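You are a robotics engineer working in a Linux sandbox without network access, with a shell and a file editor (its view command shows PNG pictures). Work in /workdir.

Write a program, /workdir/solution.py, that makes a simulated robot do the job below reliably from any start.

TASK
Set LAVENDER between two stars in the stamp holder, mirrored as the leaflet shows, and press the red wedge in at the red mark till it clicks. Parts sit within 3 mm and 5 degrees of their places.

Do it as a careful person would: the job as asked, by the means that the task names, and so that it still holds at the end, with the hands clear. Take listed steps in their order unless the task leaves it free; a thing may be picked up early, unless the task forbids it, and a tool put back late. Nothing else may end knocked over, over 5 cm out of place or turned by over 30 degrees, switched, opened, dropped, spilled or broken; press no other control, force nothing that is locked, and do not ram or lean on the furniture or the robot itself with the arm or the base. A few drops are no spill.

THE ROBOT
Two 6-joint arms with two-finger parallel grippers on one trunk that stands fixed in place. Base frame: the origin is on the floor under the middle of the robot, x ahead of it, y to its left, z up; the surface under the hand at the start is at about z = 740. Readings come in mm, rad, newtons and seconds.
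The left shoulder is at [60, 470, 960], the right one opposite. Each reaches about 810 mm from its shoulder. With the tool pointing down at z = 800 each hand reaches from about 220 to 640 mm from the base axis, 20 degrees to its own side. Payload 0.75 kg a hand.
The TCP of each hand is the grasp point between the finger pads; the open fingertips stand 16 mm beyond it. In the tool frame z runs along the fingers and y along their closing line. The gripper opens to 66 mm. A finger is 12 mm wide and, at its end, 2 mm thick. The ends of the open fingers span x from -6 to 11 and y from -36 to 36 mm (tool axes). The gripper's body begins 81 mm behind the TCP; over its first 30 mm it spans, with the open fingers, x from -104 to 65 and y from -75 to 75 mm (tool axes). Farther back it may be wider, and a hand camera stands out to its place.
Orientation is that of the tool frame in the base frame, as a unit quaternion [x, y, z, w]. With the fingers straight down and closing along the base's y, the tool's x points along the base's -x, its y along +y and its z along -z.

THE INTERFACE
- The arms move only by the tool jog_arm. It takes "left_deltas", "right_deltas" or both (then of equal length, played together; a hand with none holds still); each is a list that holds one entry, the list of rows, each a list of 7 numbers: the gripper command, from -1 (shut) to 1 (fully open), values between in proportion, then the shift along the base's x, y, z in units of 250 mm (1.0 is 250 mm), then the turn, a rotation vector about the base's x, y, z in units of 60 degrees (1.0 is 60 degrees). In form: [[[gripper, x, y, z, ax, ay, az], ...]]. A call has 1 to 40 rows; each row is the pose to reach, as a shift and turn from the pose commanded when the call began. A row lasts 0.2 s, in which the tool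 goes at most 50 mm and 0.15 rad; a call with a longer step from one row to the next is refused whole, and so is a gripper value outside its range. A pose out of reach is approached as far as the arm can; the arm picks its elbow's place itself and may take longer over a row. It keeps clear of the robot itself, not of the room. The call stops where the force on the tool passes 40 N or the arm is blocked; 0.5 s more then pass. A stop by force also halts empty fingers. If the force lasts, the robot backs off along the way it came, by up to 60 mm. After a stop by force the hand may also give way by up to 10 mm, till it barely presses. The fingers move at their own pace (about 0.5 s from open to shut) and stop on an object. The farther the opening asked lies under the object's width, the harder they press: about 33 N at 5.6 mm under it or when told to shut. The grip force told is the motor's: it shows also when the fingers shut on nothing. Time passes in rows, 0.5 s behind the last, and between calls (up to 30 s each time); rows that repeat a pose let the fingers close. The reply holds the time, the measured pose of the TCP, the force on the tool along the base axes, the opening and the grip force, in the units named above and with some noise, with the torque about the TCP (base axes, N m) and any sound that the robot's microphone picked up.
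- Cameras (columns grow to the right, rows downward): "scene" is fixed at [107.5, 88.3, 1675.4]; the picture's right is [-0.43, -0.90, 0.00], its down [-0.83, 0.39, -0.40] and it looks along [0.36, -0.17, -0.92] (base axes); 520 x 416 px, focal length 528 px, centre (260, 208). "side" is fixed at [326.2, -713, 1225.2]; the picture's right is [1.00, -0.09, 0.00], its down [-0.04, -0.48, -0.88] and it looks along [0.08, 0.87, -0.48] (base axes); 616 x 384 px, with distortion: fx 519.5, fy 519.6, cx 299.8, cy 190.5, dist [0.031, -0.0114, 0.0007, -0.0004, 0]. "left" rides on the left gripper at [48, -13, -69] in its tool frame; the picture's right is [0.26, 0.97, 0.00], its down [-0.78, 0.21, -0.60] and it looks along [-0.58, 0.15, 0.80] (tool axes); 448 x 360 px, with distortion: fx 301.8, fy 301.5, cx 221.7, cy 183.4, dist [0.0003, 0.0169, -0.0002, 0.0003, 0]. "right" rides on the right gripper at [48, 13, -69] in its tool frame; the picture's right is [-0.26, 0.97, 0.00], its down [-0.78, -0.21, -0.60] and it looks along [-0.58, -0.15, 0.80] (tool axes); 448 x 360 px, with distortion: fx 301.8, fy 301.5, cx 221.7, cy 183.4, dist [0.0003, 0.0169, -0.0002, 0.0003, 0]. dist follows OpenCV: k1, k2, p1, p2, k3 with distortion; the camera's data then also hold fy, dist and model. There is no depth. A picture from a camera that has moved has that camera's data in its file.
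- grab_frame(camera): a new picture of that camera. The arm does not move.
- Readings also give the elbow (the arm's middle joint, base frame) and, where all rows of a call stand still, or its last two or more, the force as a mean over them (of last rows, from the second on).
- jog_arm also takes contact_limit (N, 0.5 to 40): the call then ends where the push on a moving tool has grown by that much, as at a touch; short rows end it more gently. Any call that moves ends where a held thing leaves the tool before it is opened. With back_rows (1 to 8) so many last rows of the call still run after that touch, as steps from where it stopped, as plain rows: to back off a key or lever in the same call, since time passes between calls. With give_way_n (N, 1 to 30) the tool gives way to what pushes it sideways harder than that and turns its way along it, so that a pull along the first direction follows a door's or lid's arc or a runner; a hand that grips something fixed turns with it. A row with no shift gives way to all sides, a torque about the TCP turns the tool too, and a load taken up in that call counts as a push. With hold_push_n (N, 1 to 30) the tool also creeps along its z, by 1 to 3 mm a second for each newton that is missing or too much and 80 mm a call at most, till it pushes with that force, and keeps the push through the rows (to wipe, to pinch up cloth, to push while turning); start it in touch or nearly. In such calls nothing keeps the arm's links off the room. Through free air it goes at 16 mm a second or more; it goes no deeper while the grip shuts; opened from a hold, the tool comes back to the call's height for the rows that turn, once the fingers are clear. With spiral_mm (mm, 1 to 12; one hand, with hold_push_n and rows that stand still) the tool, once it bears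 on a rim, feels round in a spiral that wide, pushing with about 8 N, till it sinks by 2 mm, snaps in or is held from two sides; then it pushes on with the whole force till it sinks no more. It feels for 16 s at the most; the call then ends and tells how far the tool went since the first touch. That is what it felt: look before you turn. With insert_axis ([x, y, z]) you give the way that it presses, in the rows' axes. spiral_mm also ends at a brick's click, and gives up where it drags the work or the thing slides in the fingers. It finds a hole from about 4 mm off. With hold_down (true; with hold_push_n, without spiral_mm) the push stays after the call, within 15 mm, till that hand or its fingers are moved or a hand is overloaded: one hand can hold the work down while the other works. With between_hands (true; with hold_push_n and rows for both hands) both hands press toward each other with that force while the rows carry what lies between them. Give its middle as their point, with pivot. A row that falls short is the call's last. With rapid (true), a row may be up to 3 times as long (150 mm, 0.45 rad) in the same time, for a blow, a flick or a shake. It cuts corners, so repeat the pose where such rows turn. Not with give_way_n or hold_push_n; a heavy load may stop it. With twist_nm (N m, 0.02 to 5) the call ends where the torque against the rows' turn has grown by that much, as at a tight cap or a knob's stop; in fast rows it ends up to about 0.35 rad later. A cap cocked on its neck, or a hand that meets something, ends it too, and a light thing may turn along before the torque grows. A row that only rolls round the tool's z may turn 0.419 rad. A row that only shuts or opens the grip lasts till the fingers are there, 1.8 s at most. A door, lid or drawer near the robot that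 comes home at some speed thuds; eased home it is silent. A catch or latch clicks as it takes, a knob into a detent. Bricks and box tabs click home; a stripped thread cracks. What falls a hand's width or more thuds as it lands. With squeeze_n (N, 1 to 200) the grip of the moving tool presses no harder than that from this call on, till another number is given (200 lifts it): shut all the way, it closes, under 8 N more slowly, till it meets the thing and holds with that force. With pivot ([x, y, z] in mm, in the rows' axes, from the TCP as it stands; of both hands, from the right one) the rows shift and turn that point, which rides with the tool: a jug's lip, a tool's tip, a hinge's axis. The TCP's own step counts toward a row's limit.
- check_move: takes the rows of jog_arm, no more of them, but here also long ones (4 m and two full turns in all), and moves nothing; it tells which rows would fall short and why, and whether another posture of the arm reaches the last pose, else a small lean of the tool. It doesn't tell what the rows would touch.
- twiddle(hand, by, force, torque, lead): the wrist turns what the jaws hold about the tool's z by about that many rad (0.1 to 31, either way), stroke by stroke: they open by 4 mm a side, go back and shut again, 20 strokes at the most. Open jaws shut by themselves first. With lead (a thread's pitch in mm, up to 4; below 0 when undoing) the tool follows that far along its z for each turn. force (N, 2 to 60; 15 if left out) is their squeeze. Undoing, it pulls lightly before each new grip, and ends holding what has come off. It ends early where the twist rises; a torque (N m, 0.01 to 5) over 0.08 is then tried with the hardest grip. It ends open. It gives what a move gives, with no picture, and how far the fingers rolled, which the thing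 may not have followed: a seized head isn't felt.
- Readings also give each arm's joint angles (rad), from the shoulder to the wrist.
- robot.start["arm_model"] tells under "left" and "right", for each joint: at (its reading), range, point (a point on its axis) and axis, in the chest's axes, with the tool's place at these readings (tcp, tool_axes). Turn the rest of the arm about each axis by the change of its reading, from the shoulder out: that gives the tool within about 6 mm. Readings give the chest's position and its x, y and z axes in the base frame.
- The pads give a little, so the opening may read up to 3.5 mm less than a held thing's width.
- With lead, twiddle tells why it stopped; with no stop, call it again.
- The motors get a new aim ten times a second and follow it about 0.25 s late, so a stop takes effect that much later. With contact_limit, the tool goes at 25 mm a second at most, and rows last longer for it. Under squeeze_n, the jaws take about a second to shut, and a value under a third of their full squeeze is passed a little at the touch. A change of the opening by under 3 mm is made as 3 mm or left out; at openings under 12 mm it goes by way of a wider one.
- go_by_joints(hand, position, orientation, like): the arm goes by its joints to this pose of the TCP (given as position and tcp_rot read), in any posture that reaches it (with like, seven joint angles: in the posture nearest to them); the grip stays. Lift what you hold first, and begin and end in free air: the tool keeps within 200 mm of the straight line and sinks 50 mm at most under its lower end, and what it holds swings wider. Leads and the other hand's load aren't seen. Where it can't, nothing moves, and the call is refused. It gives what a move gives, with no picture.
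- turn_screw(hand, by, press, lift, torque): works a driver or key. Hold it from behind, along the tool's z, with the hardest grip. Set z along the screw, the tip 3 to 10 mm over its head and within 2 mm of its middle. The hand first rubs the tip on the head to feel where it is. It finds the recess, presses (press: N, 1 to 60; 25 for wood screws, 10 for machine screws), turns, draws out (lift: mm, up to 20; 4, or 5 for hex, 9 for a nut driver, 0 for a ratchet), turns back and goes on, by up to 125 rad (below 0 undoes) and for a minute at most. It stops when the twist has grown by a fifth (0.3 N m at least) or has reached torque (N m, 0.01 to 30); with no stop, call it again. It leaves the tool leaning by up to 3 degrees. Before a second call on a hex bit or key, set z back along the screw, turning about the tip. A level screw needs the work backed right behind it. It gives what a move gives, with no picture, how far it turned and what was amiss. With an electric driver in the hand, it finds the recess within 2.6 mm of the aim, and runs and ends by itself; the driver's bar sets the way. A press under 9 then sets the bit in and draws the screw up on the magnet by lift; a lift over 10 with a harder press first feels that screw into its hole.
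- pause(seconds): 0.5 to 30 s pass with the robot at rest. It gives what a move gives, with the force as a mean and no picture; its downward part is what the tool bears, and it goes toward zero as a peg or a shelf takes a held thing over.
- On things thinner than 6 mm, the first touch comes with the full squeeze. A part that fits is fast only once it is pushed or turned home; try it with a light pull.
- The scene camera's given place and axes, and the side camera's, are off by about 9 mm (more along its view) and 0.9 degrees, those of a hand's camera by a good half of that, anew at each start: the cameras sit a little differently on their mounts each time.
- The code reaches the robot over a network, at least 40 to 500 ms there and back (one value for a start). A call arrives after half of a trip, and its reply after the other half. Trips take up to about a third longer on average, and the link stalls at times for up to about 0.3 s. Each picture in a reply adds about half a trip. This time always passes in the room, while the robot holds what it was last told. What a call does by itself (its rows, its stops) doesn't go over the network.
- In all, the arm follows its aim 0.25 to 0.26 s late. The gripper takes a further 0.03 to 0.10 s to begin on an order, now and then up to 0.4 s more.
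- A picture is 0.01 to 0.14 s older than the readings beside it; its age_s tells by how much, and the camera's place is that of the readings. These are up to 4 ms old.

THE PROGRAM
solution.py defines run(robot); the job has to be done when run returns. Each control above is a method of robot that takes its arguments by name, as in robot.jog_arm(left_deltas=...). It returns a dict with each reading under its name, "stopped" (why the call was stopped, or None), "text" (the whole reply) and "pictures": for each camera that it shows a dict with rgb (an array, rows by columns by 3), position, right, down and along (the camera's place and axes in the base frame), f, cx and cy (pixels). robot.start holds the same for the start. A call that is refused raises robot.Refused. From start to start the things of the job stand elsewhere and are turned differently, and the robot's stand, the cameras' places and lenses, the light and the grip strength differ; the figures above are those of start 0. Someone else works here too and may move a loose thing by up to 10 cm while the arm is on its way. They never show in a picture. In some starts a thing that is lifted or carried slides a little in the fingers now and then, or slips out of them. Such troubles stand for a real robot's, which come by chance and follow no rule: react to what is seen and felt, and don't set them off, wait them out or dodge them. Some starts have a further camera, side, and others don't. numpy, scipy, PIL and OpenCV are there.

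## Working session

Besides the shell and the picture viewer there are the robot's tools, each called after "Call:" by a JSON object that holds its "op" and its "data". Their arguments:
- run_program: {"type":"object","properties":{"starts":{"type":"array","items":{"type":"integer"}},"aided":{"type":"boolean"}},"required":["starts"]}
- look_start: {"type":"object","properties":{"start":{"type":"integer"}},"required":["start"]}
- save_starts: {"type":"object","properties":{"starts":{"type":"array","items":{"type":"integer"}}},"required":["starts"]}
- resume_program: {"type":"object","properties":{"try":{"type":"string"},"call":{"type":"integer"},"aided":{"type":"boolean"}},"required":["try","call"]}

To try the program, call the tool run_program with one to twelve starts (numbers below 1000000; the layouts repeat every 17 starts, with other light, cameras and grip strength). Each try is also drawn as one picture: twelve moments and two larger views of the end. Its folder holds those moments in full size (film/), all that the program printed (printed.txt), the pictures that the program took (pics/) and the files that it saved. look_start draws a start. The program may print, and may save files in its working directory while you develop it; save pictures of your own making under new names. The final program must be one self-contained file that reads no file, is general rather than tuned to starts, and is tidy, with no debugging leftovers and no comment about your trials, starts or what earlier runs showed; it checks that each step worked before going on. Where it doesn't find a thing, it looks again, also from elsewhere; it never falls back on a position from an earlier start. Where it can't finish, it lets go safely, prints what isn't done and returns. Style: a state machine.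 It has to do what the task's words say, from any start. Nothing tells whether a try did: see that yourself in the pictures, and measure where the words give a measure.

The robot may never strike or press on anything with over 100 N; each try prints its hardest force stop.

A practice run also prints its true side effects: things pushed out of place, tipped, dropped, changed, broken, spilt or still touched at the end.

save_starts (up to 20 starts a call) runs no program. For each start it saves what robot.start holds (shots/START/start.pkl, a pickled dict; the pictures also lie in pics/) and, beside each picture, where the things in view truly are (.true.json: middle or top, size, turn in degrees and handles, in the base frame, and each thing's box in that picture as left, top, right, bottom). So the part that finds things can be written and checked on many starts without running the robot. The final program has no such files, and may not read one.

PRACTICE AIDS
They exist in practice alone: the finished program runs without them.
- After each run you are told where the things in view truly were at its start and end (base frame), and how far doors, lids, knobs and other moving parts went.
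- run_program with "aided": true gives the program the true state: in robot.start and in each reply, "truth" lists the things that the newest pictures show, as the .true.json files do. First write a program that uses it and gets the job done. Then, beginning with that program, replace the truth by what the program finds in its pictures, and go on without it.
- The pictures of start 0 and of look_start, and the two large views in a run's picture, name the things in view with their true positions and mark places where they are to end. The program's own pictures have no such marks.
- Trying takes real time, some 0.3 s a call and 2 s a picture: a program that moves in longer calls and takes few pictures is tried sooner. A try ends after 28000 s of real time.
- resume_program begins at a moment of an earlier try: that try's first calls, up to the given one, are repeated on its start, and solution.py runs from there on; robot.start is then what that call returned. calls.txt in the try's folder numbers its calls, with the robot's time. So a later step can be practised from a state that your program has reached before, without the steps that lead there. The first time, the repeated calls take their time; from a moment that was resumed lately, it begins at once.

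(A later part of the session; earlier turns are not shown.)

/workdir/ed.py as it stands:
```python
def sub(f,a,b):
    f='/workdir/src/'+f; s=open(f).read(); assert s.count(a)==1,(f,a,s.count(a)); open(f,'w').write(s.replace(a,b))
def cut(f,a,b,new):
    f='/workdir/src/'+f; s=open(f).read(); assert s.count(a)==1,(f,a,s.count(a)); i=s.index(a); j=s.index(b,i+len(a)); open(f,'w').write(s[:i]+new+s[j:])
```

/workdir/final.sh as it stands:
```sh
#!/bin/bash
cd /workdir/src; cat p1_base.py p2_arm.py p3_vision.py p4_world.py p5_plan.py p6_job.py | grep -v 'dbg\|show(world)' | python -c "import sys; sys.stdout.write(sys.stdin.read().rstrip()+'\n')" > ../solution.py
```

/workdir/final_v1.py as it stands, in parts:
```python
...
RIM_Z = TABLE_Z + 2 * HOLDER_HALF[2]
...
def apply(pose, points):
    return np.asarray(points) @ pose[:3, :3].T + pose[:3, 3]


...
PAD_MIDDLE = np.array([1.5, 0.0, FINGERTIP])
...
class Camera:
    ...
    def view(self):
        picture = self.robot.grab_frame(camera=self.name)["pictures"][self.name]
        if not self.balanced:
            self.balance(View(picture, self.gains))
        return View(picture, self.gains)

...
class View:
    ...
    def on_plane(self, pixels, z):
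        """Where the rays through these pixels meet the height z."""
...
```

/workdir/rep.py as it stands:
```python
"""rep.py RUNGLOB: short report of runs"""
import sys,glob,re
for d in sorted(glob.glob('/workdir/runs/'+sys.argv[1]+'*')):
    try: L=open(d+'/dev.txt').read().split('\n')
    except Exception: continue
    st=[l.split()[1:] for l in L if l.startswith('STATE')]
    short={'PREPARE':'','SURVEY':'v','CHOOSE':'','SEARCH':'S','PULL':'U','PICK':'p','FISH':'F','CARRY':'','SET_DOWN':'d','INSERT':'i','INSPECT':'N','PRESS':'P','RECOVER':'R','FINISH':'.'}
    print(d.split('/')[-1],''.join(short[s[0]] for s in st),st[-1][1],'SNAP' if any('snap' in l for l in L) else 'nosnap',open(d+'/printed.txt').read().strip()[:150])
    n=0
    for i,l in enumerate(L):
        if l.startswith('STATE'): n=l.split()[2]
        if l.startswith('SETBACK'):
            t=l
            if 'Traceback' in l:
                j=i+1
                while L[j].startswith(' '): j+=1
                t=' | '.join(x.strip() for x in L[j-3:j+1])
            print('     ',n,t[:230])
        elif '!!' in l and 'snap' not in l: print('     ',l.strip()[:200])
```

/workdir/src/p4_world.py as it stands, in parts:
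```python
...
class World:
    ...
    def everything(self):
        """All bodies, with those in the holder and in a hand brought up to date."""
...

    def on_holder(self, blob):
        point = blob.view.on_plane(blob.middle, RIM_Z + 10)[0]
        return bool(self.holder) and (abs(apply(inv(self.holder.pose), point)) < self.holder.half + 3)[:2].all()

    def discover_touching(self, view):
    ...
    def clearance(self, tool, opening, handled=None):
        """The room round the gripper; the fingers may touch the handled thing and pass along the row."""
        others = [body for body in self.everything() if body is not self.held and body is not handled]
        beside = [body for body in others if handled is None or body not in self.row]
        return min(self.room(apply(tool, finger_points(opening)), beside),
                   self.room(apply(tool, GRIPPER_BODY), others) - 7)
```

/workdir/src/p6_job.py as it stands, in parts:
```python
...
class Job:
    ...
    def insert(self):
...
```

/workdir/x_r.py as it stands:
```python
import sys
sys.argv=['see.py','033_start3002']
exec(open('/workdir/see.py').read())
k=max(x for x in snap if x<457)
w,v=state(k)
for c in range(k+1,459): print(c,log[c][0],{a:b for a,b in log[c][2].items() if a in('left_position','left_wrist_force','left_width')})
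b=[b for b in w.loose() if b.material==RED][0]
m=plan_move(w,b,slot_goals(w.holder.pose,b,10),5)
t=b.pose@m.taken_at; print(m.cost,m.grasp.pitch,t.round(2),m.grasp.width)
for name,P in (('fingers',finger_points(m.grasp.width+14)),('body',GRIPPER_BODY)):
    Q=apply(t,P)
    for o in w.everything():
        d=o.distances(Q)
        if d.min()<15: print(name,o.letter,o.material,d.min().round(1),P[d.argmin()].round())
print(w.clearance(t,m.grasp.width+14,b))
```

```bash
cd /workdir && cat > /tmp/e.py <<'EOF'
import sys; sys.path.insert(0,'/workdir')
from ed import *
sub('p4_world.py','''        """The room round the gripper; the fingers may touch the handled thing and pass along the row."""
        others = [body for body in self.everything() if body is not self.held and body is not handled]
        beside = [body for body in others if handled is None or body not in self.row]
''','''        """The room round the gripper; the fingers may touch the handled thing and, at the slot, pass along the row."""
        others = [body for body in self.everything() if body is not self.held and body is not handled]
        at_slot = handled and self.over_holder(apply(tool, PAD_MIDDLE))
        beside = [body for body in others if not (at_slot and body in self.row)]
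''')
sub('p4_world.py','''    def on_holder(self, blob):
        point = blob.view.on_plane(blob.middle, RIM_Z + 10)[0]
        return bool(self.holder) and (abs(apply(inv(self.holder.pose), point)) < self.holder.half + 3)[:2].all()
''','''    def over_holder(self, point):
        return bool(self.holder) and (abs(apply(inv(self.holder.pose), point)) < self.holder.half + 3)[:2].all()

    def on_holder(self, blob):
        return self.over_holder(blob.view.on_plane(blob.middle, RIM_Z + 10)[0])
''')
EOF
python /tmp/e.py && ./build.sh p6_job.py && python x_r.py | tail -12
```

```text
455 jog_arm {'left_position': [466.3, 195.2, 769.0], 'left_wrist_force': [-10.9, 4.8, 12.4], 'left_width': 35.3}
456 jog_arm {'left_position': [466.6, 194.2, 769.3], 'left_wrist_force': [-11.7, 6.6, 13.6], 'left_width': 35.2}
457 jog_arm {'left_position': [466.1, 191.9, 767.8], 'left_wrist_force': [-8.7, 4.3, 11.7], 'left_width': 0.0}
458 jog_arm {'left_position': [466.3, 190.0, 767.8], 'left_wrist_force': [2.9, -2.9, 10.8], 'left_width': 13.6}
17.288077450493958 0 [[ -1.     0.02  -0.   455.28]
 [  0.02   1.    -0.   191.65]
 [  0.    -0.    -1.   762.  ]
 [  0.     0.     0.     1.  ]] 22.0
fingers None 3 7.0 [  2. -18.  16.]
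fingers P 1 14.4 [ 17.  32. -14.]
6.0
```

Call:
{"op": "run_program", "data": {"starts": [40004,40011]}}

```text
start 40004: the program ran to its end; ended at 766 s after 428 calls; force stops 0; side effects: none; picture: runs/035_start40004/film.png
truly, at the start (base frame, mm): stamp holder middle [533.0, 24.0, 757.0], turned -85.0 degrees; star block middle [440.0, -154.0, 754.0], turned 104.0 degrees; letter r block middle [678.0, -175.0, 754.0], turned -135.0 degrees; letter e block middle [356.0, -32.0, 754.0], turned -36.0 degrees; letter d block middle [412.0, 151.0, 754.0], turned -21.0 degrees; letter n block middle [391.0, 45.0, 754.0], turned 53.0 degrees; letter e block middle [514.0, 170.0, 754.0], turned 42.0 degrees; letter v block middle [338.0, 195.0, 754.0], turned 41.0 degrees; letter a block middle [600.0, -27.0, 754.0], turned -98.0 degrees; letter l block middle [604.0, -283.0, 754.0], turned -127.0 degrees; star block middle [494.0, 238.0, 754.0], turned 170.0 degrees; locking wedge middle [436.0, -9.0, 746.0], turned 84.0 degrees; letter p block middle [445.0, 100.0, 754.0], turned -81.0 degrees; letter m block middle [450.0, 195.0, 754.0], turned -173.0 degrees; letter t block middle [450.0, -195.0, 754.0], turned 2.0 degrees; stamp leaflet middle [749.0, 77.0, 873.0], turned -86.0 degrees
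truly, at the end (base frame, mm): stamp holder middle [529.0, 24.0, 757.0], turned -85.0 degrees; star block middle [534.0, -41.0, 776.0], turned -85.0 degrees; letter r block middle [524.0, 87.0, 776.0], turned -85.0 degrees; letter e block middle [528.0, 23.0, 776.0], turned -85.0 degrees; letter d block middle [526.0, 55.0, 776.0], turned -85.0 degrees; letter n block middle [527.0, 39.0, 776.0], turned 95.0 degrees; letter e block middle [525.0, 71.0, 776.0], turned -85.0 degrees; letter v block middle [530.0, 7.0, 776.0], turned -85.0 degrees; letter a block middle [531.0, -9.0, 776.0], turned -85.0 degrees; letter l block middle [532.0, -25.0, 776.0], turned -85.0 degrees; star block middle [522.0, 103.0, 776.0], turned -85.0 degrees; locking wedge middle [535.0, -56.0, 779.0], turned -85.0 degrees

start 40011: the program ran to its end; ended at 959 s after 566 calls; force stops 0; side effects: none; picture: runs/035_start40011/film.png
truly, at the start (base frame, mm): stamp holder middle [530.0, 180.0, 757.0], turned -90.0 degrees; star block middle [507.0, 452.0, 754.0], turned 112.0 degrees; letter r block middle [451.0, -152.0, 754.0], turned 13.0 degrees; letter e block middle [503.0, -81.0, 754.0], turned 114.0 degrees; letter d block middle [403.0, 328.0, 754.0], turned 79.0 degrees; letter n block middle [531.0, 13.0, 754.0], turned 44.0 degrees; letter e block middle [356.0, 145.0, 754.0], turned -28.0 degrees; letter v block middle [587.0, 111.0, 754.0], turned -123.0 degrees; letter a block middle [418.0, 136.0, 754.0], turned 136.0 degrees; letter l block middle [423.0, 8.0, 754.0], turned 121.0 degrees; star block middle [475.0, 300.0, 754.0], turned -103.0 degrees; locking wedge middle [454.0, 196.0, 746.0], turned 178.0 degrees; letter p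 block middle [445.0, 250.0, 754.0], turned -81.0 degrees; letter m block middle [450.0, 345.0, 754.0], turned -173.0 degrees; letter t block middle [450.0, -45.0, 754.0], turned 2.0 degrees
truly, at the end (base frame, mm): stamp holder middle [521.0, 181.0, 757.0], turned -90.0 degrees; star block middle [521.0, 116.0, 776.0], turned -90.0 degrees; letter r block middle [522.0, 244.0, 776.0], turned -90.0 degrees; letter e block middle [521.0, 180.0, 776.0], turned -90.0 degrees; letter d block middle [522.0, 212.0, 776.0], turned -90.0 degrees; letter n block middle [522.0, 196.0, 776.0], turned 90.0 degrees; letter e block middle [522.0, 228.0, 776.0], turned -90.0 degrees; letter v block middle [521.0, 164.0, 776.0], turned -90.0 degrees; letter a block middle [521.0, 148.0, 776.0], turned -90.0 degrees; letter l block middle [521.0, 132.0, 776.0], turned -90.0 degrees; star block middle [522.0, 260.0, 776.0], turned -90.0 degrees; locking wedge middle [521.0, 100.0, 779.0], turned 90.0 degrees
```

```bash
cd /workdir && python rep.py 035; n=$(grep -n "STATE INSERT" runs/035_start40004/dev.txt | sed -n 10p | cut -d: -f1); tail -n +$((n-6)) runs/035_start40004/dev.txt | head -24 | cut -c1-200; awk '$1>=372 && $1<=392' runs/034_start40004/calls.txt | tr '\n' ';'; ls runs/034_start40004/pics | grep png | sed -n '88,96p' | tr '\n' ' '
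```

```text
035_start40004 vpipdpipipipipiiNpiNpipipiNpiP. 426 SNAP 
      237 SETBACK (local) not in
035_start40011 vpipdpipipipdpipdpiSNpdRNpipipipiNpdpdpiP. 564 SNAP 
      !! call 345 stopped in row 7 (left hand): the held thing left the tool; the commanded pose is now the measured one ['stopped in row 7 (left hand): the held thing left the tool; the commanded pose is n
      341 SETBACK the left arm was stopped: stopped in row 7 (left hand): the held thing left the tool; the commanded pose is now the measured one
  look 328 right corr [ 0.8 -0.4  1. ] [ 0.  -0.2  0.1] sup L1.0 n 7
  look 331 right corr [0.1 0.2 0.1] [-0.1 -0.   0. ] sup L1.0 n 7
   pick miss [ 0.27 -0.42  0.96]
   held first [1.89 1.  ] best [1.89 1.   0.15]
  look 336 right corr [-0. -0. -0.] [ 0.  0. -0.] sup  n 6
STATE CARRY 337
STATE INSERT 337
   held first [1.87 1.  ] best [1.87 1.   0.11]
  look 339 right corr [ 0.3  0.2 -0.5] [0. 0. 0.] sup H1.0 W1.0 n 6
    bottom [57.7  0.3 27.3] turn [11.1 -0.3  0.3] F [-3.8, -1.9, 0.6]
   held first [1.84 0.97] best [1.84 0.97 0.12]
  look 342 right corr [-0.2 -0.1 -0.1] [-0.  -0.  -0.1] sup H1.0 W1.0 n 6
    bottom [58.7  3.4  5.8] turn [12.1  0.1  0.2] F [0.5, 1.7, 1.1]
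   wall bottom [58.8  0.1 -2.1] turn [12.3  0.1 -0.3] F [9.2, 5.2, -3.5]
   in 11.4 bottom [ 58.4   0.1 -11.3] turn [ 0.3  0.1 -0.3] F [-8.0, -5.5, 1.6]
   slid bottom [ 49.1   0.3 -11.4] turn [ 0.2 -0.3 -0.3] F [-12.1, -9.9, 0.5]
   eased bottom [ 50.3  -0.6 -12.4] turn [-0.3 -0.2  0. ] F [3.8, 3.5, -2.2]
  look 351 right corr [-0.5 -0.   0.2] [ 0.   0.1 -0. ] sup H1.0 W1.0 n 6
   holder moved [-0.69 -0.14  0.    0.    0.   -0.06]
   row A 0.97 at 33.8 -0.25
   row L 0.96 at 50.8 -0.25
STATE CHOOSE 352
MAP H(518,8) M(440,181,0.34) P(434,85,0.31) W(423,-25,lying,0.76) *(427,-170,0.50) T(436,-212,0.40)
MOVE * [ 427. -170.  753.] right 22 cost 2.3 spare 5 to [523. -61. 775.]
372 662.1 s grab_frame;373 667.5 s jog_arm;374 669.0 s jog_arm;375 670.1 s pause;376 670.3 s grab_frame;377 675.7 s jog_arm;378 677.7 s jog_arm;379 682.8 s jog_arm;380 684.2 s jog_arm;381 685.4 s pause;382 685.5 s grab_frame;383 690.9 s jog_arm;384 692.2 s jog_arm;385 697.4 s jog_arm;386 699.3 s jog_arm;387 700.6 s pause;388 700.8 s grab_frame;389 702.9 s jog_arm;390 704.1 s pause;391 704.3 s grab_frame;392 706.0 s jog_arm;410_scene.png 413_right.png 419_right.png 423_right.png 430_left.png 436_right.png 439_right.png 444_right.png 447_right.png 
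```

```bash
cd /workdir && grep -B14 -A26 "SETBACK (local) not in" runs/035_start40004/dev.txt | grep -v "held first" | cut -c1-170; echo ------; grep -B24 -A22 "SETBACK the left" runs/035_start40011/dev.txt | grep -v "   row"| cut -c1-200
```

```text
  look 231 left corr [-0.2 -0.2  0.1] [-0.  -0.  -0.1] sup H1.0 W1.0 E0.7 L0.1 n 10
   pick miss [-0.18 -0.93  0.85]
  look 236 left corr [ 0.  -0.1  0.1] [-0.  0.  0.] sup H1.0 W1.0 n 9
STATE CARRY 237
STATE INSERT 237
  look 239 left corr [1.2 1.8 0.5] [-0.  -0.3  0.3] sup H1.0 A0.8 L1.0 n 9
    bottom [ 5.4  4.9 27.8] turn [11.  -0.5 -0.2] F [-1.9, 0.3, 0.4]
  look 242 left corr [-0.2 -0.1 -0.2] [ 0.  -0.2  0. ] sup H0.8 A0.9 L1.0 n 9
    bottom [8.5 2.9 3.6] turn [12.  -1.2  0.3] F [-1.7, 2.4, 1.7]
   wall bottom [10.6 -2.1 -0.8] turn [11.9 -0.6  0.2] F [6.7, -6.5, -2.1]
   in 11.5 bottom [14.8 -1.8 -3.3] turn [ 0.  -1.2 -0.2] F [-8.7, 6.0, 4.6]
SETBACK (local) not in
STATE CARRY 247
STATE INSERT 247
  look 249 left corr [-0.3  0.   0.2] [ 0.  0. -0.] sup H1.0 A0.9 L1.0 n 9
    bottom [10.7  0.7 33. ] turn [12.4 -3.  -1. ] F [0.5, 0.7, 1.9]
  look 252 left corr [-0.2  0.1  0.2] [-0.1  0.   0.1] sup H0.9 A0.9 L1.0 n 9
    bottom [12.   2.4  7.6] turn [11.9  0.4  0.5] F [-3.9, 4.0, 1.8]
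   again bottom [8.7 2.9 6.5] turn [11.9 -0.2 -0.3] F [8.3, -8.7, -2.4]
   wall bottom [ 8.3 -0.  -1.9] turn [12.1 -0.4  0.5] F [10.3, -7.6, -2.0]
   in 11.4 bottom [  9.2  -0.8 -12. ] turn [-0.1  0.2  0.2] F [-8.7, 8.5, 1.8]
   slid bottom [  1.8  -1.  -11.1] turn [ 0.1 -0.  -0.2] F [9.2, -8.3, -2.8]
   eased bottom [  3.   -0.8 -11.7] turn [-0.2 -0.1 -0.3] F [-9.4, 7.2, 1.2]
  look 262 left corr [ 0.8 -0.3  0.1] [-0.   0.1 -0. ] sup H0.9 A0.9 W1.0 L1.0 n 9
   holder moved [-0.25 -0.24  0.    0.    0.   -0.11]
   row E 0.92 at 1.8 0.25
STATE CHOOSE 263
STATE INSPECT 263
  look 265 left corr [-1.4 -0.8  1.2] [0.1 0.4 0.1] sup H1.0 A0.9 n 9
   row * 0.94 at -78.5 -0.25
   row R 0.91 at -62.0 0.25
   row E 0.91 at -46.2 0.25
   row D 0.92 at -30.0 -0.25
   row N 0.93 at -14.0 -0.75
   row E 0.91 at 2.5 -0.25
   inspected 6 views 1 strays []
------
STATE INSPECT 324
  look 326 left corr [0.2 0.3 0.8] [ 0.  -0.2  0.1] sup H1.0 W0.9 V1.0 n 9
  look 329 left corr [ 0.4 -0.3 -0.5] [-0.2  0.3  0.1] sup H1.0 T0.9 L1.0 W1.0 V0.9 n 9
   inspected 6 views 2 strays []
STATE CHOOSE 330
MAP H(518,170) T(444,-57,0.52) L(417,-4,0.37) A(411,124,0.15) W(448,185,lying,0.81) P(439,238,0.28) M(444,334,0.15) *(500,441,0.63) V(580,100,0.07)
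MOVE V [580. 100. 753.] left -22 cost 7.3 spare 5 to [330.   0. 753.]
STATE PICK 330
  look 332 left corr [-0.9 -0.   0.4] [ 0.3  0.1 -0.2] sup H0.9 V1.0 n 9
  look 335 left corr [-0.3  0.1  0.1] [-0.  -0.1  0.1] sup H1.0 V0.9 n 9
   pick miss [ 0.06 -0.54 -2.05]
   held first [1.91 1.  ] best [1.91 1.   0.16]
  look 340 left corr [ 0.2  0.1 -0. ] [ 0. -0. -0.] sup H1.0 n 8
STATE CARRY 341
STATE SET_DOWN 341
   held first [1.75 0.83] best [1.75 0.83 0.25]
  look 344 left corr [ 0.7 -0.2 -0.2] [-0.2  0.  -0.1] sup  n 8
   !! call 345 stopped in row 7 (left hand): the held thing left the tool; the commanded pose is now the measured one ['stopped in row 7 (left hand): the held thing left the tool; the commanded pose i
SETBACK the left arm was stopped: stopped in row 7 (left hand): the held thing left the tool; the commanded pose is now the measured one
STATE RECOVER 346
  scan 351 n 8 -> 9
STATE CHOOSE 352
STATE INSPECT 352
  look 355 left corr [-0.1  0.5 -0.1] [ 0.1 -0.1 -0.1] sup H1.0 W0.9 n 9
  look 358 left corr [ 0.7 -0.4 -0.2] [-0.2  0.1  0.2] sup H1.0 T0.9 L0.9 W1.0 n 9
   inspected 6 views 2 strays []
STATE CHOOSE 359
  look 361 left corr [-0.6 -0.6 -0.2] [-0.  -0.1 -0.3] sup T0.9 L1.0 V0.9 n 9
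MAP H(518,170) T(444,-57,0.52) L(417,-4,0.37) A(411,124,0.15) W(448,185,lying,0.81) P(439,238,0.28) M(444,334,0.15) *(500,441,0.63) V(328,-5,0.11)
MOVE V [328.  -5. 753.] left 0 cost 0.5 spare 5 to [519. 149. 775.]
STATE PICK 362
  look 364 left corr [0.2 0.3 0.2] [ 0.1 -0.   0.1] sup L1.0 V0.8 n 9
  look 368 left corr [-0.2  0.2 -0.1] [ 0.1 -0.  -0. ] sup V1.0 n 9
   pick miss [-1.56  1.98 -1.38]
   held first [1.89 0.97] best [1.89 0.97 0.2 ]
```

```bash
cd /workdir && ./final.sh && python lint.py && python -B -c "import solution" && cp solution.py final_v2.py && diff final_v1.py solution.py; md5sum solution.py; python -c "print([n%17 for n in range(50010,50022)])"
```

```text
longest 120 trailing []
unused top set()
unused methods {'carry', 'survey', 'insert', 'recover', 'choose', '__init__', 'press', 'prepare', 'finish', 'inspect', 'fish'}
unused attrs set()
blank runs []
1102,1103c1102
<     def on_holder(self, blob):
<         point = blob.view.on_plane(blob.middle, RIM_Z + 10)[0]
---
>     def over_holder(self, point):
1105a1105,1107
>     def on_holder(self, blob):
>         return self.over_holder(blob.view.on_plane(blob.middle, RIM_Z + 10)[0])
> 
1357c1359
<         """The room round the gripper; the fingers may touch the handled thing and pass along the row."""
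---
>         """The room round the gripper; the fingers may touch the handled thing and, at the slot, pass along the row."""
1359c1361,1362
<         beside = [body for body in others if handled is None or body not in self.row]
---
>         at_slot = handled and self.over_holder(apply(tool, PAD_MIDDLE))
>         beside = [body for body in others if not (at_slot and body in self.row)]
5161cb2f06b98fbd2cab7533041a3fb4  solution.py
[13, 14, 15, 16, 0, 1, 2, 3, 4, 5, 6, 7]
```

Call:
{"op": "run_program", "data": {"starts": [50010,50011,50012,50013,50014,50015,50016,50017,50018,50019,50020,50021]}}

```text
start 50010: the program ran to its end; ended at 836 s after 475 calls; force stops 0; side effects: none; picture: runs/036_start50010/film.png
truly, at the start (base frame, mm): stamp holder middle [517.0, 173.0, 757.0], turned -92.0 degrees; star block middle [361.0, 207.0, 754.0], turned 93.0 degrees; letter r block middle [534.0, -129.0, 754.0], turned -35.0 degrees; letter e block middle [363.0, 134.0, 754.0], turned 170.0 degrees; letter d block middle [402.0, 12.0, 754.0], turned -143.0 degrees; letter n block middle [585.0, -14.0, 754.0], turned -26.0 degrees; letter e block middle [581.0, 142.0, 754.0], turned -25.0 degrees; letter v block middle [452.0, 119.0, 754.0], turned 168.0 degrees; letter a block middle [591.0, 424.0, 754.0], turned 81.0 degrees; letter l block middle [439.0, -54.0, 754.0], turned 171.0 degrees; star block middle [299.0, 197.0, 754.0], turned -75.0 degrees; locking wedge middle [478.0, 28.0, 757.0], turned -39.0 degrees; letter t block middle [450.0, -95.0, 754.0], turned 2.0 degrees; letter p block middle [445.0, 200.0, 754.0], turned -81.0 degrees; letter m block middle [450.0, 295.0, 754.0], turned -173.0 degrees
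truly, at the end (base frame, mm): stamp holder middle [511.0, 174.0, 757.0], turned -92.0 degrees; star block middle [514.0, 253.0, 776.0], turned -92.0 degrees; letter r block middle [513.0, 237.0, 776.0], turned -92.0 degrees; letter e block middle [511.0, 173.0, 776.0], turned -92.0 degrees; letter d block middle [512.0, 205.0, 776.0], turned -92.0 degrees; letter n block middle [511.0, 189.0, 776.0], turned 88.0 degrees; letter e block middle [513.0, 221.0, 776.0], turned -92.0 degrees; letter v block middle [510.0, 157.0, 776.0], turned -92.0 degrees; letter a block middle [510.0, 141.0, 776.0], turned -92.0 degrees; letter l block middle [509.0, 125.0, 776.0], turned -92.0 degrees; star block middle [509.0, 109.0, 776.0], turned 88.0 degrees; locking wedge middle [508.0, 93.0, 779.0], turned -92.0 degrees

start 50011: the program ran to its end; ended at 721 s after 436 calls; force stops 0; side effects: none; picture: runs/036_start50011/film.png
truly, at the start (base frame, mm): stamp holder middle [530.0, 130.0, 757.0], turned -90.0 degrees; star block middle [501.0, 353.0, 754.0], turned 95.0 degrees; letter r block middle [389.0, 105.0, 754.0], turned 87.0 degrees; letter e block middle [619.0, 153.0, 754.0], turned -85.0 degrees; letter d block middle [382.0, -30.0, 754.0], turned 1.0 degrees; letter n block middle [421.0, -174.0, 754.0], turned 36.0 degrees; letter e block middle [472.0, 144.0, 754.0], turned 73.0 degrees; letter v block middle [400.0, 351.0, 754.0], turned -17.0 degrees; letter a block middle [546.0, 472.0, 754.0], turned -173.0 degrees; letter l block middle [285.0, 8.0, 754.0], turned 117.0 degrees; star block middle [595.0, 277.0, 754.0], turned 44.0 degrees; locking wedge middle [441.0, 23.0, 746.0], turned -38.0 degrees; letter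 m block middle [450.0, 295.0, 754.0], turned -173.0 degrees; letter t block middle [450.0, -95.0, 754.0], turned 2.0 degrees; letter p block middle [445.0, 200.0, 754.0], turned -81.0 degrees; stamp leaflet middle [789.0, 172.0, 873.0], turned -86.0 degrees
truly, at the end (base frame, mm): stamp holder middle [523.0, 132.0, 757.0], turned -89.0 degrees; star block middle [522.0, 210.0, 776.0], turned -89.0 degrees; letter r block middle [522.0, 194.0, 776.0], turned -89.0 degrees; letter e block middle [523.0, 130.0, 776.0], turned -89.0 degrees; letter d block middle [523.0, 162.0, 776.0], turned -89.0 degrees; letter n block middle [523.0, 146.0, 776.0], turned -89.0 degrees; letter e block middle [523.0, 178.0, 776.0], turned -89.0 degrees; letter v block middle [524.0, 114.0, 776.0], turned -89.0 degrees; letter a block middle [524.0, 98.0, 776.0], turned -89.0 degrees; letter l block middle [524.0, 82.0, 776.0], turned -89.0 degrees; star block middle [525.0, 66.0, 776.0], turned -89.0 degrees; locking wedge middle [525.0, 51.0, 779.0], turned -89.0 degrees

start 50012: the program ran to its end; ended at 985 s after 551 calls; force stops 0; side effects: none; picture: runs/036_start50012/film.png
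truly, at the start (base frame, mm): stamp holder middle [589.0, -107.0, 757.0], turned -101.0 degrees; star block middle [436.0, -158.0, 754.0], turned -99.0 degrees; letter r block middle [472.0, -75.0, 754.0], turned 44.0 degrees; letter e block middle [316.0, -72.0, 754.0], turned -102.0 degrees; letter d block middle [458.0, -243.0, 754.0], turned 179.0 degrees; letter n block middle [359.0, -257.0, 754.0], turned -47.0 degrees; letter e block middle [499.0, 23.0, 754.0], turned 68.0 degrees; letter v block middle [514.0, -61.0, 754.0], turned 102.0 degrees; letter a block middle [541.0, 173.0, 754.0], turned 132.0 degrees; letter l block middle [513.0, -153.0, 754.0], turned 33.0 degrees; star block middle [514.0, 124.0, 754.0], turned -133.0 degrees; locking wedge middle [507.0, -200.0, 746.0], turned -155.0 degrees; letter t block middle [450.0, -295.0, 754.0], turned 2.0 degrees; letter m block middle [450.0, 95.0, 754.0], turned -173.0 degrees; letter p block middle [445.0, 0.0, 754.0], turned -81.0 degrees; stamp leaflet middle [768.0, -95.0, 873.0], turned -90.0 degrees
truly, at the end (base frame, mm): stamp holder middle [593.0, -100.0, 757.0], turned -103.0 degrees; star block middle [611.0, -23.0, 776.0], turned -103.0 degrees; letter r block middle [607.0, -38.0, 776.0], turned -103.0 degrees; letter e block middle [603.0, -54.0, 776.0], turned -103.0 degrees; letter d block middle [600.0, -69.0, 776.0], turned -103.0 degrees; letter n block middle [596.0, -85.0, 776.0], turned 77.0 degrees; letter e block middle [593.0, -101.0, 776.0], turned -103.0 degrees; letter v block middle [590.0, -116.0, 776.0], turned -103.0 degrees; letter a block middle [586.0, -132.0, 776.0], turned -103.0 degrees; letter l block middle [583.0, -148.0, 776.0], turned -103.0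 degrees; star block middle [579.0, -163.0, 776.0], turned -103.0 degrees; locking wedge middle [576.0, -178.0, 779.0], turned -103.0 degrees

start 50013: the program ran to its end; ended at 1232 s after 683 calls; force stops 0; side effects: none; picture: runs/036_start50013/film.png
truly, at the start (base frame, mm): stamp holder middle [536.0, 136.0, 757.0], turned -84.0 degrees; star block middle [341.0, 130.0, 754.0], turned 60.0 degrees; letter r block middle [547.0, -133.0, 754.0], turned -132.0 degrees; letter e block middle [427.0, 44.0, 754.0], turned 68.0 degrees; letter d block middle [601.0, 282.0, 754.0], turned -159.0 degrees; letter n block middle [616.0, -64.0, 754.0], turned -50.0 degrees; letter e block middle [474.0, -25.0, 754.0], turned 122.0 degrees; letter v block middle [620.0, 152.0, 754.0], turned 150.0 degrees; letter a block middle [604.0, 221.0, 754.0], turned -161.0 degrees; letter l block middle [437.0, 87.0, 754.0], turned -153.0 degrees; star block middle [471.0, 132.0, 754.0], turned -49.0 degrees; locking wedge middle [391.0, 231.0, 746.0], turned 94.0 degrees; letter t block middle [450.0, -95.0, 754.0], turned 2.0 degrees; letter p block middle [445.0, 200.0, 754.0], turned -81.0 degrees; letter m block middle [450.0, 295.0, 754.0], turned -173.0 degrees
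truly, at the end (base frame, mm): stamp holder middle [527.0, 137.0, 757.0], turned -85.0 degrees; star block middle [520.0, 215.0, 776.0], turned -85.0 degrees; letter r block middle [522.0, 199.0, 776.0], turned -85.0 degrees; letter e block middle [523.0, 183.0, 776.0], turned -85.0 degrees; letter d block middle [524.0, 167.0, 776.0], turned -85.0 degrees; letter n block middle [526.0, 151.0, 776.0], turned -85.0 degrees; letter e block middle [527.0, 135.0, 776.0], turned -85.0 degrees; letter v block middle [528.0, 119.0, 776.0], turned -85.0 degrees; letter a block middle [530.0, 104.0, 776.0], turned -85.0 degrees; letter l block middle [531.0, 87.0, 776.0], turned -85.0 degrees; star block middle [533.0, 71.0, 776.0], turned -85.0 degrees; locking wedge middle [534.0, 56.0, 779.0], turned 95.0 degrees

start 50014: the program ran to its end; ended at 969 s after 513 calls; force stops 0; side effects: none; picture: runs/036_start50014/film.png
truly, at the start (base frame, mm): stamp holder middle [530.0, 2.0, 757.0], turned -80.0 degrees; star block middle [438.0, -52.0, 754.0], turned 50.0 degrees; letter r block middle [620.0, -69.0, 754.0], turned 168.0 degrees; letter e block middle [473.0, -150.0, 754.0], turned 131.0 degrees; letter d block middle [305.0, 256.0, 754.0], turned 131.0 degrees; letter n block middle [359.0, -213.0, 754.0], turned 34.0 degrees; letter e block middle [407.0, 17.0, 754.0], turned 56.0 degrees; letter v block middle [349.0, 52.0, 754.0], turned -79.0 degrees; letter a block middle [522.0, 241.0, 754.0], turned 146.0 degrees; letter l block middle [355.0, -149.0, 754.0], turned 16.0 degrees; star block middle [433.0, 274.0, 754.0], turned 109.0 degrees; locking wedge middle [340.0, -51.0, 746.0], turned 31.0 degrees; letter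 p block middle [445.0, 100.0, 754.0], turned -81.0 degrees; letter t block middle [450.0, -195.0, 754.0], turned 2.0 degrees; letter m block middle [450.0, 195.0, 754.0], turned -173.0 degrees
truly, at the end (base frame, mm): stamp holder middle [525.0, 3.0, 757.0], turned -81.0 degrees; star block middle [535.0, -62.0, 776.0], turned 99.0 degrees; letter r block middle [515.0, 65.0, 776.0], turned -81.0 degrees; letter e block middle [525.0, 1.0, 776.0], turned -81.0 degrees; letter d block middle [520.0, 33.0, 776.0], turned -81.0 degrees; letter n block middle [523.0, 17.0, 776.0], turned -81.0 degrees; letter e block middle [518.0, 49.0, 776.0], turned -81.0 degrees; letter v block middle [528.0, -14.0, 776.0], turned -81.0 degrees; letter a block middle [531.0, -30.0, 776.0], turned -81.0 degrees; letter l block middle [533.0, -46.0, 776.0], turned -81.0 degrees; star block middle [513.0, 80.0, 776.0], turned -81.0 degrees; locking wedge middle [538.0, -77.0, 779.0], turned -81.0 degrees

start 50015: the program ran to its end; ended at 829 s after 466 calls; force stops 0; side effects: none; picture: runs/036_start50015/film.png
truly, at the start (base frame, mm): stamp holder middle [612.0, 276.0, 757.0], turned 91.0 degrees; star block middle [728.0, 506.0, 754.0], turned -108.0 degrees; letter r block middle [408.0, 246.0, 754.0], turned -23.0 degrees; letter e block middle [364.0, 41.0, 754.0], turned -175.0 degrees; letter d block middle [451.0, 213.0, 754.0], turned -119.0 degrees; letter n block middle [491.0, -52.0, 754.0], turned 5.0 degrees; letter e block middle [433.0, -18.0, 754.0], turned -178.0 degrees; letter v block middle [443.0, 507.0, 754.0], turned -63.0 degrees; letter a block middle [456.0, 372.0, 754.0], turned -85.0 degrees; letter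 l block middle [439.0, 92.0, 754.0], turned -54.0 degrees; star block middle [651.0, 477.0, 754.0], turned 162.0 degrees; locking wedge middle [545.0, 86.0, 746.0], turned -9.0 degrees; letter t block middle [500.0, 5.0, 754.0], turned 2.0 degrees; letter m block middle [500.0, 395.0, 754.0], turned -173.0 degrees; letter p block middle [495.0, 300.0, 754.0], turned -81.0 degrees
truly, at the end (base frame, mm): stamp holder middle [607.0, 275.0, 757.0], turned 92.0 degrees; star block middle [605.0, 340.0, 776.0], turned -88.0 degrees; letter r block middle [609.0, 212.0, 776.0], turned 92.0 degrees; letter e block middle [609.0, 228.0, 776.0], turned 92.0 degrees; letter d block middle [608.0, 244.0, 776.0], turned 92.0 degrees; letter n block middle [608.0, 260.0, 776.0], turned 92.0 degrees; letter e block middle [607.0, 276.0, 776.0], turned 92.0 degrees; letter v block middle [606.0, 292.0, 776.0], turned 92.0 degrees; letter a block middle [606.0, 308.0, 776.0], turned 92.0 degrees; letter l block middle [605.0, 324.0, 776.0], turned 92.0 degrees; star block middle [610.0, 196.0, 776.0], turned 92.0 degrees; locking wedge middle [604.0, 355.0, 779.0], turned 91.0 degrees

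start 50016: the program ran to its end; ended at 1021 s after 528 calls; force stops 0; side effects: none; picture: runs/036_start50016/film.png
truly, at the start (base frame, mm): stamp holder middle [509.0, 70.0, 757.0], turned -93.0 degrees; star block middle [575.0, -86.0, 754.0], turned -164.0 degrees; letter r block middle [484.0, -69.0, 754.0], turned 93.0 degrees; letter e block middle [452.0, -113.0, 754.0], turned -31.0 degrees; letter d block middle [617.0, 136.0, 754.0], turned -88.0 degrees; letter n block middle [377.0, 107.0, 754.0], turned -53.0 degrees; letter e block middle [533.0, -235.0, 754.0], turned 142.0 degrees; letter v block middle [489.0, 268.0, 754.0], turned -72.0 degrees; letter a block middle [359.0, 205.0, 754.0], turned 53.0 degrees; letter l block middle [599.0, -178.0, 754.0], turned -3.0 degrees; star block middle [360.0, 264.0, 754.0], turned -79.0 degrees; locking wedge middle [332.0, -14.0, 746.0], turned -178.0 degrees; letter p block middle [445.0, 100.0, 754.0], turned -81.0 degrees; letter m block middle [450.0, 195.0, 754.0], turned -173.0 degrees; letter t block middle [450.0, -195.0, 754.0], turned 2.0 degrees
truly, at the end (base frame, mm): stamp holder middle [503.0, 72.0, 757.0], turned -92.0 degrees; star block middle [500.0, 7.0, 776.0], turned -92.0 degrees; letter r block middle [506.0, 135.0, 776.0], turned -92.0 degrees; letter e block middle [505.0, 119.0, 776.0], turned -92.0 degrees; letter d block middle [504.0, 103.0, 776.0], turned -92.0 degrees; letter n block middle [504.0, 87.0, 776.0], turned 88.0 degrees; letter e block middle [503.0, 71.0, 776.0], turned -92.0 degrees; letter v block middle [502.0, 55.0, 776.0], turned -92.0 degrees; letter a block middle [502.0, 39.0, 776.0], turned -92.0 degrees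; letter l block middle [501.0, 23.0, 776.0], turned -92.0 degrees; star block middle [507.0, 151.0, 776.0], turned 88.0 degrees; locking wedge middle [500.0, -8.0, 779.0], turned -92.0 degrees

start 50017: the program ran to its end; ended at 1104 s after 516 calls; force stops 0; side effects: none; picture: runs/036_start50017/film.png
truly, at the start (base frame, mm): stamp holder middle [533.0, 24.0, 757.0], turned -85.0 degrees; star block middle [440.0, -154.0, 754.0], turned 104.0 degrees; letter r block middle [678.0, -175.0, 754.0], turned -135.0 degrees; letter e block middle [356.0, -32.0, 754.0], turned -36.0 degrees; letter d block middle [412.0, 151.0, 754.0], turned -21.0 degrees; letter n block middle [391.0, 45.0, 754.0], turned 53.0 degrees; letter e block middle [514.0, 170.0, 754.0], turned 42.0 degrees; letter v block middle [338.0, 195.0, 754.0], turned 41.0 degrees; letter a block middle [600.0, -27.0, 754.0], turned -98.0 degrees; letter l block middle [604.0, -283.0, 754.0], turned -127.0 degrees; star block middle [494.0, 238.0, 754.0], turned 170.0 degrees; locking wedge middle [436.0, -9.0, 746.0], turned 84.0 degrees; letter p block middle [445.0, 100.0, 754.0], turned -81.0 degrees; letter m block middle [450.0, 195.0, 754.0], turned -173.0 degrees; letter t block middle [450.0, -195.0, 754.0], turned 2.0 degrees
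truly, at the end (base frame, mm): stamp holder middle [527.0, 24.0, 757.0], turned -86.0 degrees; star block middle [521.0, 103.0, 776.0], turned -86.0 degrees; letter r block middle [523.0, 87.0, 776.0], turned -86.0 degrees; letter e block middle [524.0, 71.0, 776.0], turned -86.0 degrees; letter d block middle [525.0, 55.0, 776.0], turned -86.0 degrees; letter n block middle [526.0, 39.0, 776.0], turned -86.0 degrees; letter e block middle [528.0, 23.0, 776.0], turned -86.0 degrees; letter v block middle [529.0, 7.0, 776.0], turned -86.0 degrees; letter a block middle [530.0, -9.0, 776.0], turned -86.0 degrees; letter l block middle [531.0, -25.0, 776.0], turned -86.0 degrees; star block middle [533.0, -41.0, 776.0], turned 95.0 degrees; locking wedge middle [534.0, -56.0, 779.0], turned -85.0 degrees

start 50018: the program ran to its end; ended at 1011 s after 600 calls; force stops 0; side effects: none; picture: runs/036_start50018/film.png
truly, at the start (base frame, mm): stamp holder middle [524.0, 100.0, 757.0], turned -89.0 degrees; star block middle [531.0, 242.0, 754.0], turned 23.0 degrees; letter r block middle [619.0, 131.0, 754.0], turned 150.0 degrees; letter e block middle [389.0, -176.0, 754.0], turned -119.0 degrees; letter d block middle [616.0, 57.0, 754.0], turned 6.0 degrees; letter n block middle [363.0, -25.0, 754.0], turned -44.0 degrees; letter e block middle [542.0, -122.0, 754.0], turned -118.0 degrees; letter v block middle [374.0, 126.0, 754.0], turned 165.0 degrees; letter a block middle [510.0, -40.0, 754.0], turned -50.0 degrees; letter l block middle [497.0, -85.0, 754.0], turned 12.0 degrees; star block middle [450.0, 384.0, 754.0], turned -12.0 degrees; locking wedge middle [374.0, 31.0, 746.0], turned 148.0 degrees; letter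 p block middle [445.0, 150.0, 754.0], turned -81.0 degrees; letter t block middle [450.0, -145.0, 754.0], turned 2.0 degrees; letter m block middle [450.0, 245.0, 754.0], turned -173.0 degrees
truly, at the end (base frame, mm): stamp holder middle [519.0, 101.0, 757.0], turned -88.0 degrees; star block middle [520.0, 36.0, 776.0], turned -88.0 degrees; letter r block middle [517.0, 164.0, 776.0], turned -88.0 degrees; letter e block middle [519.0, 100.0, 776.0], turned -88.0 degrees; letter d block middle [518.0, 132.0, 776.0], turned -88.0 degrees; letter n block middle [519.0, 116.0, 776.0], turned -88.0 degrees; letter e block middle [518.0, 148.0, 776.0], turned -88.0 degrees; letter v block middle [519.0, 84.0, 776.0], turned -88.0 degrees; letter a block middle [520.0, 68.0, 776.0], turned -88.0 degrees; letter l block middle [521.0, 52.0, 776.0], turned -88.0 degrees; star block middle [517.0, 180.0, 776.0], turned -88.0 degrees; locking wedge middle [521.0, 20.0, 779.0], turned -88.0 degrees

start 50019: the program ran to its end; ended at 1001 s after 582 calls; force stops 0; side effects: none; picture: runs/036_start50019/film.png
truly, at the start (base frame, mm): stamp holder middle [530.0, 130.0, 757.0], turned -90.0 degrees; star block middle [443.0, 138.0, 754.0], turned -88.0 degrees; letter r block middle [654.0, -145.0, 754.0], turned -167.0 degrees; letter e block middle [529.0, -27.0, 754.0], turned 27.0 degrees; letter d block middle [527.0, 281.0, 754.0], turned -139.0 degrees; letter n block middle [496.0, -129.0, 754.0], turned -146.0 degrees; letter e block middle [440.0, -145.0, 754.0], turned 99.0 degrees; letter v block middle [608.0, 256.0, 754.0], turned 84.0 degrees; letter a block middle [517.0, 357.0, 754.0], turned -48.0 degrees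; letter l block middle [538.0, -81.0, 754.0], turned 13.0 degrees; star block middle [456.0, 83.0, 754.0], turned -11.0 degrees; locking wedge middle [453.0, 12.0, 746.0], turned -15.0 degrees; letter p block middle [445.0, 200.0, 754.0], turned -81.0 degrees; letter m block middle [450.0, 295.0, 754.0], turned -173.0 degrees; letter t block middle [450.0, -95.0, 754.0], turned 2.0 degrees; stamp leaflet middle [776.0, 143.0, 873.0], turned -83.0 degrees
truly, at the end (base frame, mm): stamp holder middle [522.0, 132.0, 757.0], turned -90.0 degrees; star block middle [523.0, 210.0, 776.0], turned 90.0 degrees; letter r block middle [523.0, 194.0, 776.0], turned -90.0 degrees; letter e block middle [522.0, 130.0, 776.0], turned -90.0 degrees; letter d block middle [522.0, 162.0, 776.0], turned -90.0 degrees; letter n block middle [522.0, 146.0, 776.0], turned 90.0 degrees; letter e block middle [523.0, 178.0, 776.0], turned -90.0 degrees; letter v block middle [522.0, 114.0, 776.0], turned -90.0 degrees; letter a block middle [522.0, 98.0, 776.0], turned -90.0 degrees; letter l block middle [522.0, 82.0, 776.0], turned -90.0 degrees; star block middle [522.0, 66.0, 776.0], turned -90.0 degrees; locking wedge middle [522.0, 51.0, 779.0], turned 90.0 degrees

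start 50020: the program ran to its end; ended at 1023 s after 524 calls; force stops 0; side effects: none; picture: runs/036_start50020/film.png
truly, at the start (base frame, mm): stamp holder middle [521.0, 127.0, 757.0], turned -87.0 degrees; star block middle [438.0, 235.0, 754.0], turned 102.0 degrees; letter r block middle [584.0, 19.0, 754.0], turned 6.0 degrees; letter e block middle [602.0, 63.0, 754.0], turned 120.0 degrees; letter d block middle [438.0, 376.0, 754.0], turned 132.0 degrees; letter n block middle [398.0, 104.0, 754.0], turned 75.0 degrees; letter e block middle [581.0, 233.0, 754.0], turned 91.0 degrees; letter v block middle [367.0, 144.0, 754.0], turned 137.0 degrees; letter a block middle [349.0, 309.0, 754.0], turned 74.0 degrees; letter l block middle [598.0, -38.0, 754.0], turned -16.0 degrees; star block middle [587.0, 323.0, 754.0], turned -168.0 degrees; locking wedge middle [456.0, 29.0, 746.0], turned 118.0 degrees; letter p block middle [445.0, 200.0, 754.0], turned -81.0 degrees; letter t block middle [450.0, -95.0, 754.0], turned 2.0 degrees; letter m block middle [450.0, 295.0, 754.0], turned -173.0 degrees
truly, at the end (base frame, mm): stamp holder middle [515.0, 128.0, 757.0], turned -86.0 degrees; star block middle [519.0, 63.0, 776.0], turned 94.0 degrees; letter r block middle [511.0, 191.0, 776.0], turned -86.0 degrees; letter e block middle [515.0, 127.0, 776.0], turned -86.0 degrees; letter d block middle [513.0, 159.0, 776.0], turned -86.0 degrees; letter n block middle [514.0, 143.0, 776.0], turned 94.0 degrees; letter e block middle [512.0, 175.0, 776.0], turned -86.0 degrees; letter v block middle [516.0, 111.0, 776.0], turned -86.0 degrees; letter a block middle [517.0, 95.0, 776.0], turned -86.0 degrees; letter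 l block middle [518.0, 79.0, 776.0], turned -86.0 degrees; star block middle [511.0, 207.0, 776.0], turned 94.0 degrees; locking wedge middle [520.0, 48.0, 779.0], turned -86.0 degrees

start 50021: the program ran to its end; ended at 1100 s after 519 calls; force stops 0; side effects: none; picture: runs/036_start50021/film.png
truly, at the start (base frame, mm): stamp holder middle [518.0, 110.0, 757.0], turned -90.0 degrees; star block middle [583.0, 185.0, 754.0], turned 41.0 degrees; letter r block middle [564.0, -243.0, 754.0], turned 62.0 degrees; letter e block middle [642.0, 167.0, 754.0], turned -123.0 degrees; letter d block middle [311.0, 12.0, 754.0], turned 38.0 degrees; letter n block middle [623.0, -120.0, 754.0], turned -149.0 degrees; letter e block middle [456.0, 37.0, 754.0], turned 16.0 degrees; letter v block middle [420.0, 303.0, 754.0], turned -39.0 degrees; letter a block middle [740.0, 355.0, 754.0], turned -101.0 degrees; letter l block middle [447.0, -197.0, 754.0], turned 44.0 degrees; star block middle [395.0, 186.0, 754.0], turned -175.0 degrees; locking wedge middle [533.0, -46.0, 746.0], turned 25.0 degrees; letter t block middle [450.0, -145.0, 754.0], turned 2.0 degrees; letter p block middle [445.0, 150.0, 754.0], turned -81.0 degrees; letter m block middle [450.0, 245.0, 754.0], turned -173.0 degrees
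truly, at the end (base frame, mm): stamp holder middle [510.0, 111.0, 757.0], turned -90.0 degrees; star block middle [510.0, 45.0, 776.0], turned -90.0 degrees; letter r block middle [510.0, 173.0, 776.0], turned -90.0 degrees; letter e block middle [510.0, 109.0, 776.0], turned -90.0 degrees; letter d block middle [510.0, 141.0, 776.0], turned -90.0 degrees; letter n block middle [510.0, 125.0, 776.0], turned -90.0 degrees; letter e block middle [510.0, 157.0, 776.0], turned -90.0 degrees; letter v block middle [510.0, 93.0, 776.0], turned -90.0 degrees; letter a block middle [510.0, 77.0, 776.0], turned -90.0 degrees; letter l block middle [510.0, 61.0, 776.0], turned -90.0 degrees; star block middle [510.0, 189.0, 776.0], turned 90.0 degrees; locking wedge middle [510.0, 30.0, 779.0], turned -90.0 degrees
```

```bash
cd /workdir; md5sum solution.py final_v2.py; for d in runs/036_*; do echo "$d [$(cat $d/printed.txt)] $(ls $d/pics | grep scene.png | tr '\n' ' ') calls=$(wc -l < $d/calls.txt)"; done; cat /tmp/m.py
```

```text
5161cb2f06b98fbd2cab7533041a3fb4  solution.py
5161cb2f06b98fbd2cab7533041a3fb4  final_v2.py
runs/036_start50010 [] 000_scene.png 007_scene.png 288_scene.png  calls=475
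runs/036_start50011 [] 000_scene.png 007_scene.png  calls=436
runs/036_start50012 [] 000_scene.png 007_scene.png  calls=551
runs/036_start50013 [] 000_scene.png 007_scene.png 716_scene.png  calls=683
runs/036_start50014 [] 000_scene.png 006_scene.png 322_scene.png  calls=513
runs/036_start50015 [] 000_scene.png 007_scene.png 349_scene.png  calls=466
runs/036_start50016 [] 000_scene.png 007_scene.png  calls=528
runs/036_start50017 [] 000_scene.png 007_scene.png 454_scene.png  calls=516
runs/036_start50018 [] 000_scene.png 006_scene.png 311_scene.png  calls=600
runs/036_start50019 [] 000_scene.png 006_scene.png 609_scene.png  calls=582
runs/036_start50020 [] 000_scene.png 007_scene.png 112_scene.png  calls=524
runs/036_start50021 [] 000_scene.png 007_scene.png  calls=519
import glob,cv2,numpy as np,os
rows=[]
for r,n in (('40004',410),('40008',121),('40008',584),('40011',351),('40011',529)):
    fs=sorted(glob.glob(f'/workdir/runs/034_start{r}/pics/*.png')); i=[k for k,f in enumerate(fs) if os.path.basename(f)==f'{n}_scene.png'][0]
    ims=[]
    for f in fs[i-3:i+2]:
        im=cv2.resize(cv2.imread(f),(336,270),interpolation=cv2.INTER_AREA); cv2.putText(im,r+' '+os.path.basename(f)[:-4],(4,16),0,.5,(255,255,255),2); ims.append(im)
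    rows.append(np.hstack(ims))
cv2.imwrite('/workdir/v/a.png',np.vstack(rows))
```

```bash
cd /workdir; cat > /tmp/m.py <<'E'
import glob,cv2,numpy as np,os,sys
L=(('50010',288),('50013',716),('50014',322),('50015',349),('50017',454),('50018',311),('50019',609),('50020',112))
for part,name in ((L[:4],'a'),(L[4:],'b')):
    rows=[]
    for r,n in part:
        fs=sorted(glob.glob(f'/workdir/runs/036_start{r}/pics/*.png')); i=[k for k,f in enumerate(fs) if os.path.basename(f)==f'{n}_scene.png'][0]
        ims=[]
        for f in fs[i-3:i+2]:
            im=cv2.resize(cv2.imread(f),(336,270),interpolation=cv2.INTER_AREA); cv2.putText(im,r+' '+os.path.basename(f)[:-4],(4,16),0,.5,(255,255,255),2); ims.append(im)
        rows.append(np.hstack(ims))
    cv2.imwrite(f'/workdir/v/{name}.png',np.vstack(rows))
E
python /tmp/m.py; wc -l solution.py; grep -n "scene" solution.py | head -40
```

```text
2190 solution.py
3:The scene camera gives a rough map. Every picture of a hand camera then refines, in one Kalman filter,
964:        self.scene_camera = Camera(robot, "scene")
1020:    # -- the scene camera
1023:        """Compares the map with a picture of the scene camera, and adds and drops things to suit it."""
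1024:        view = self.scene_camera.view()
1029:        self.align_scene(view, blobs)
1037:    def align_scene(self, view, blobs):
1038:        """Corrects the scene camera's pose by the things that the hand cameras have placed."""
```

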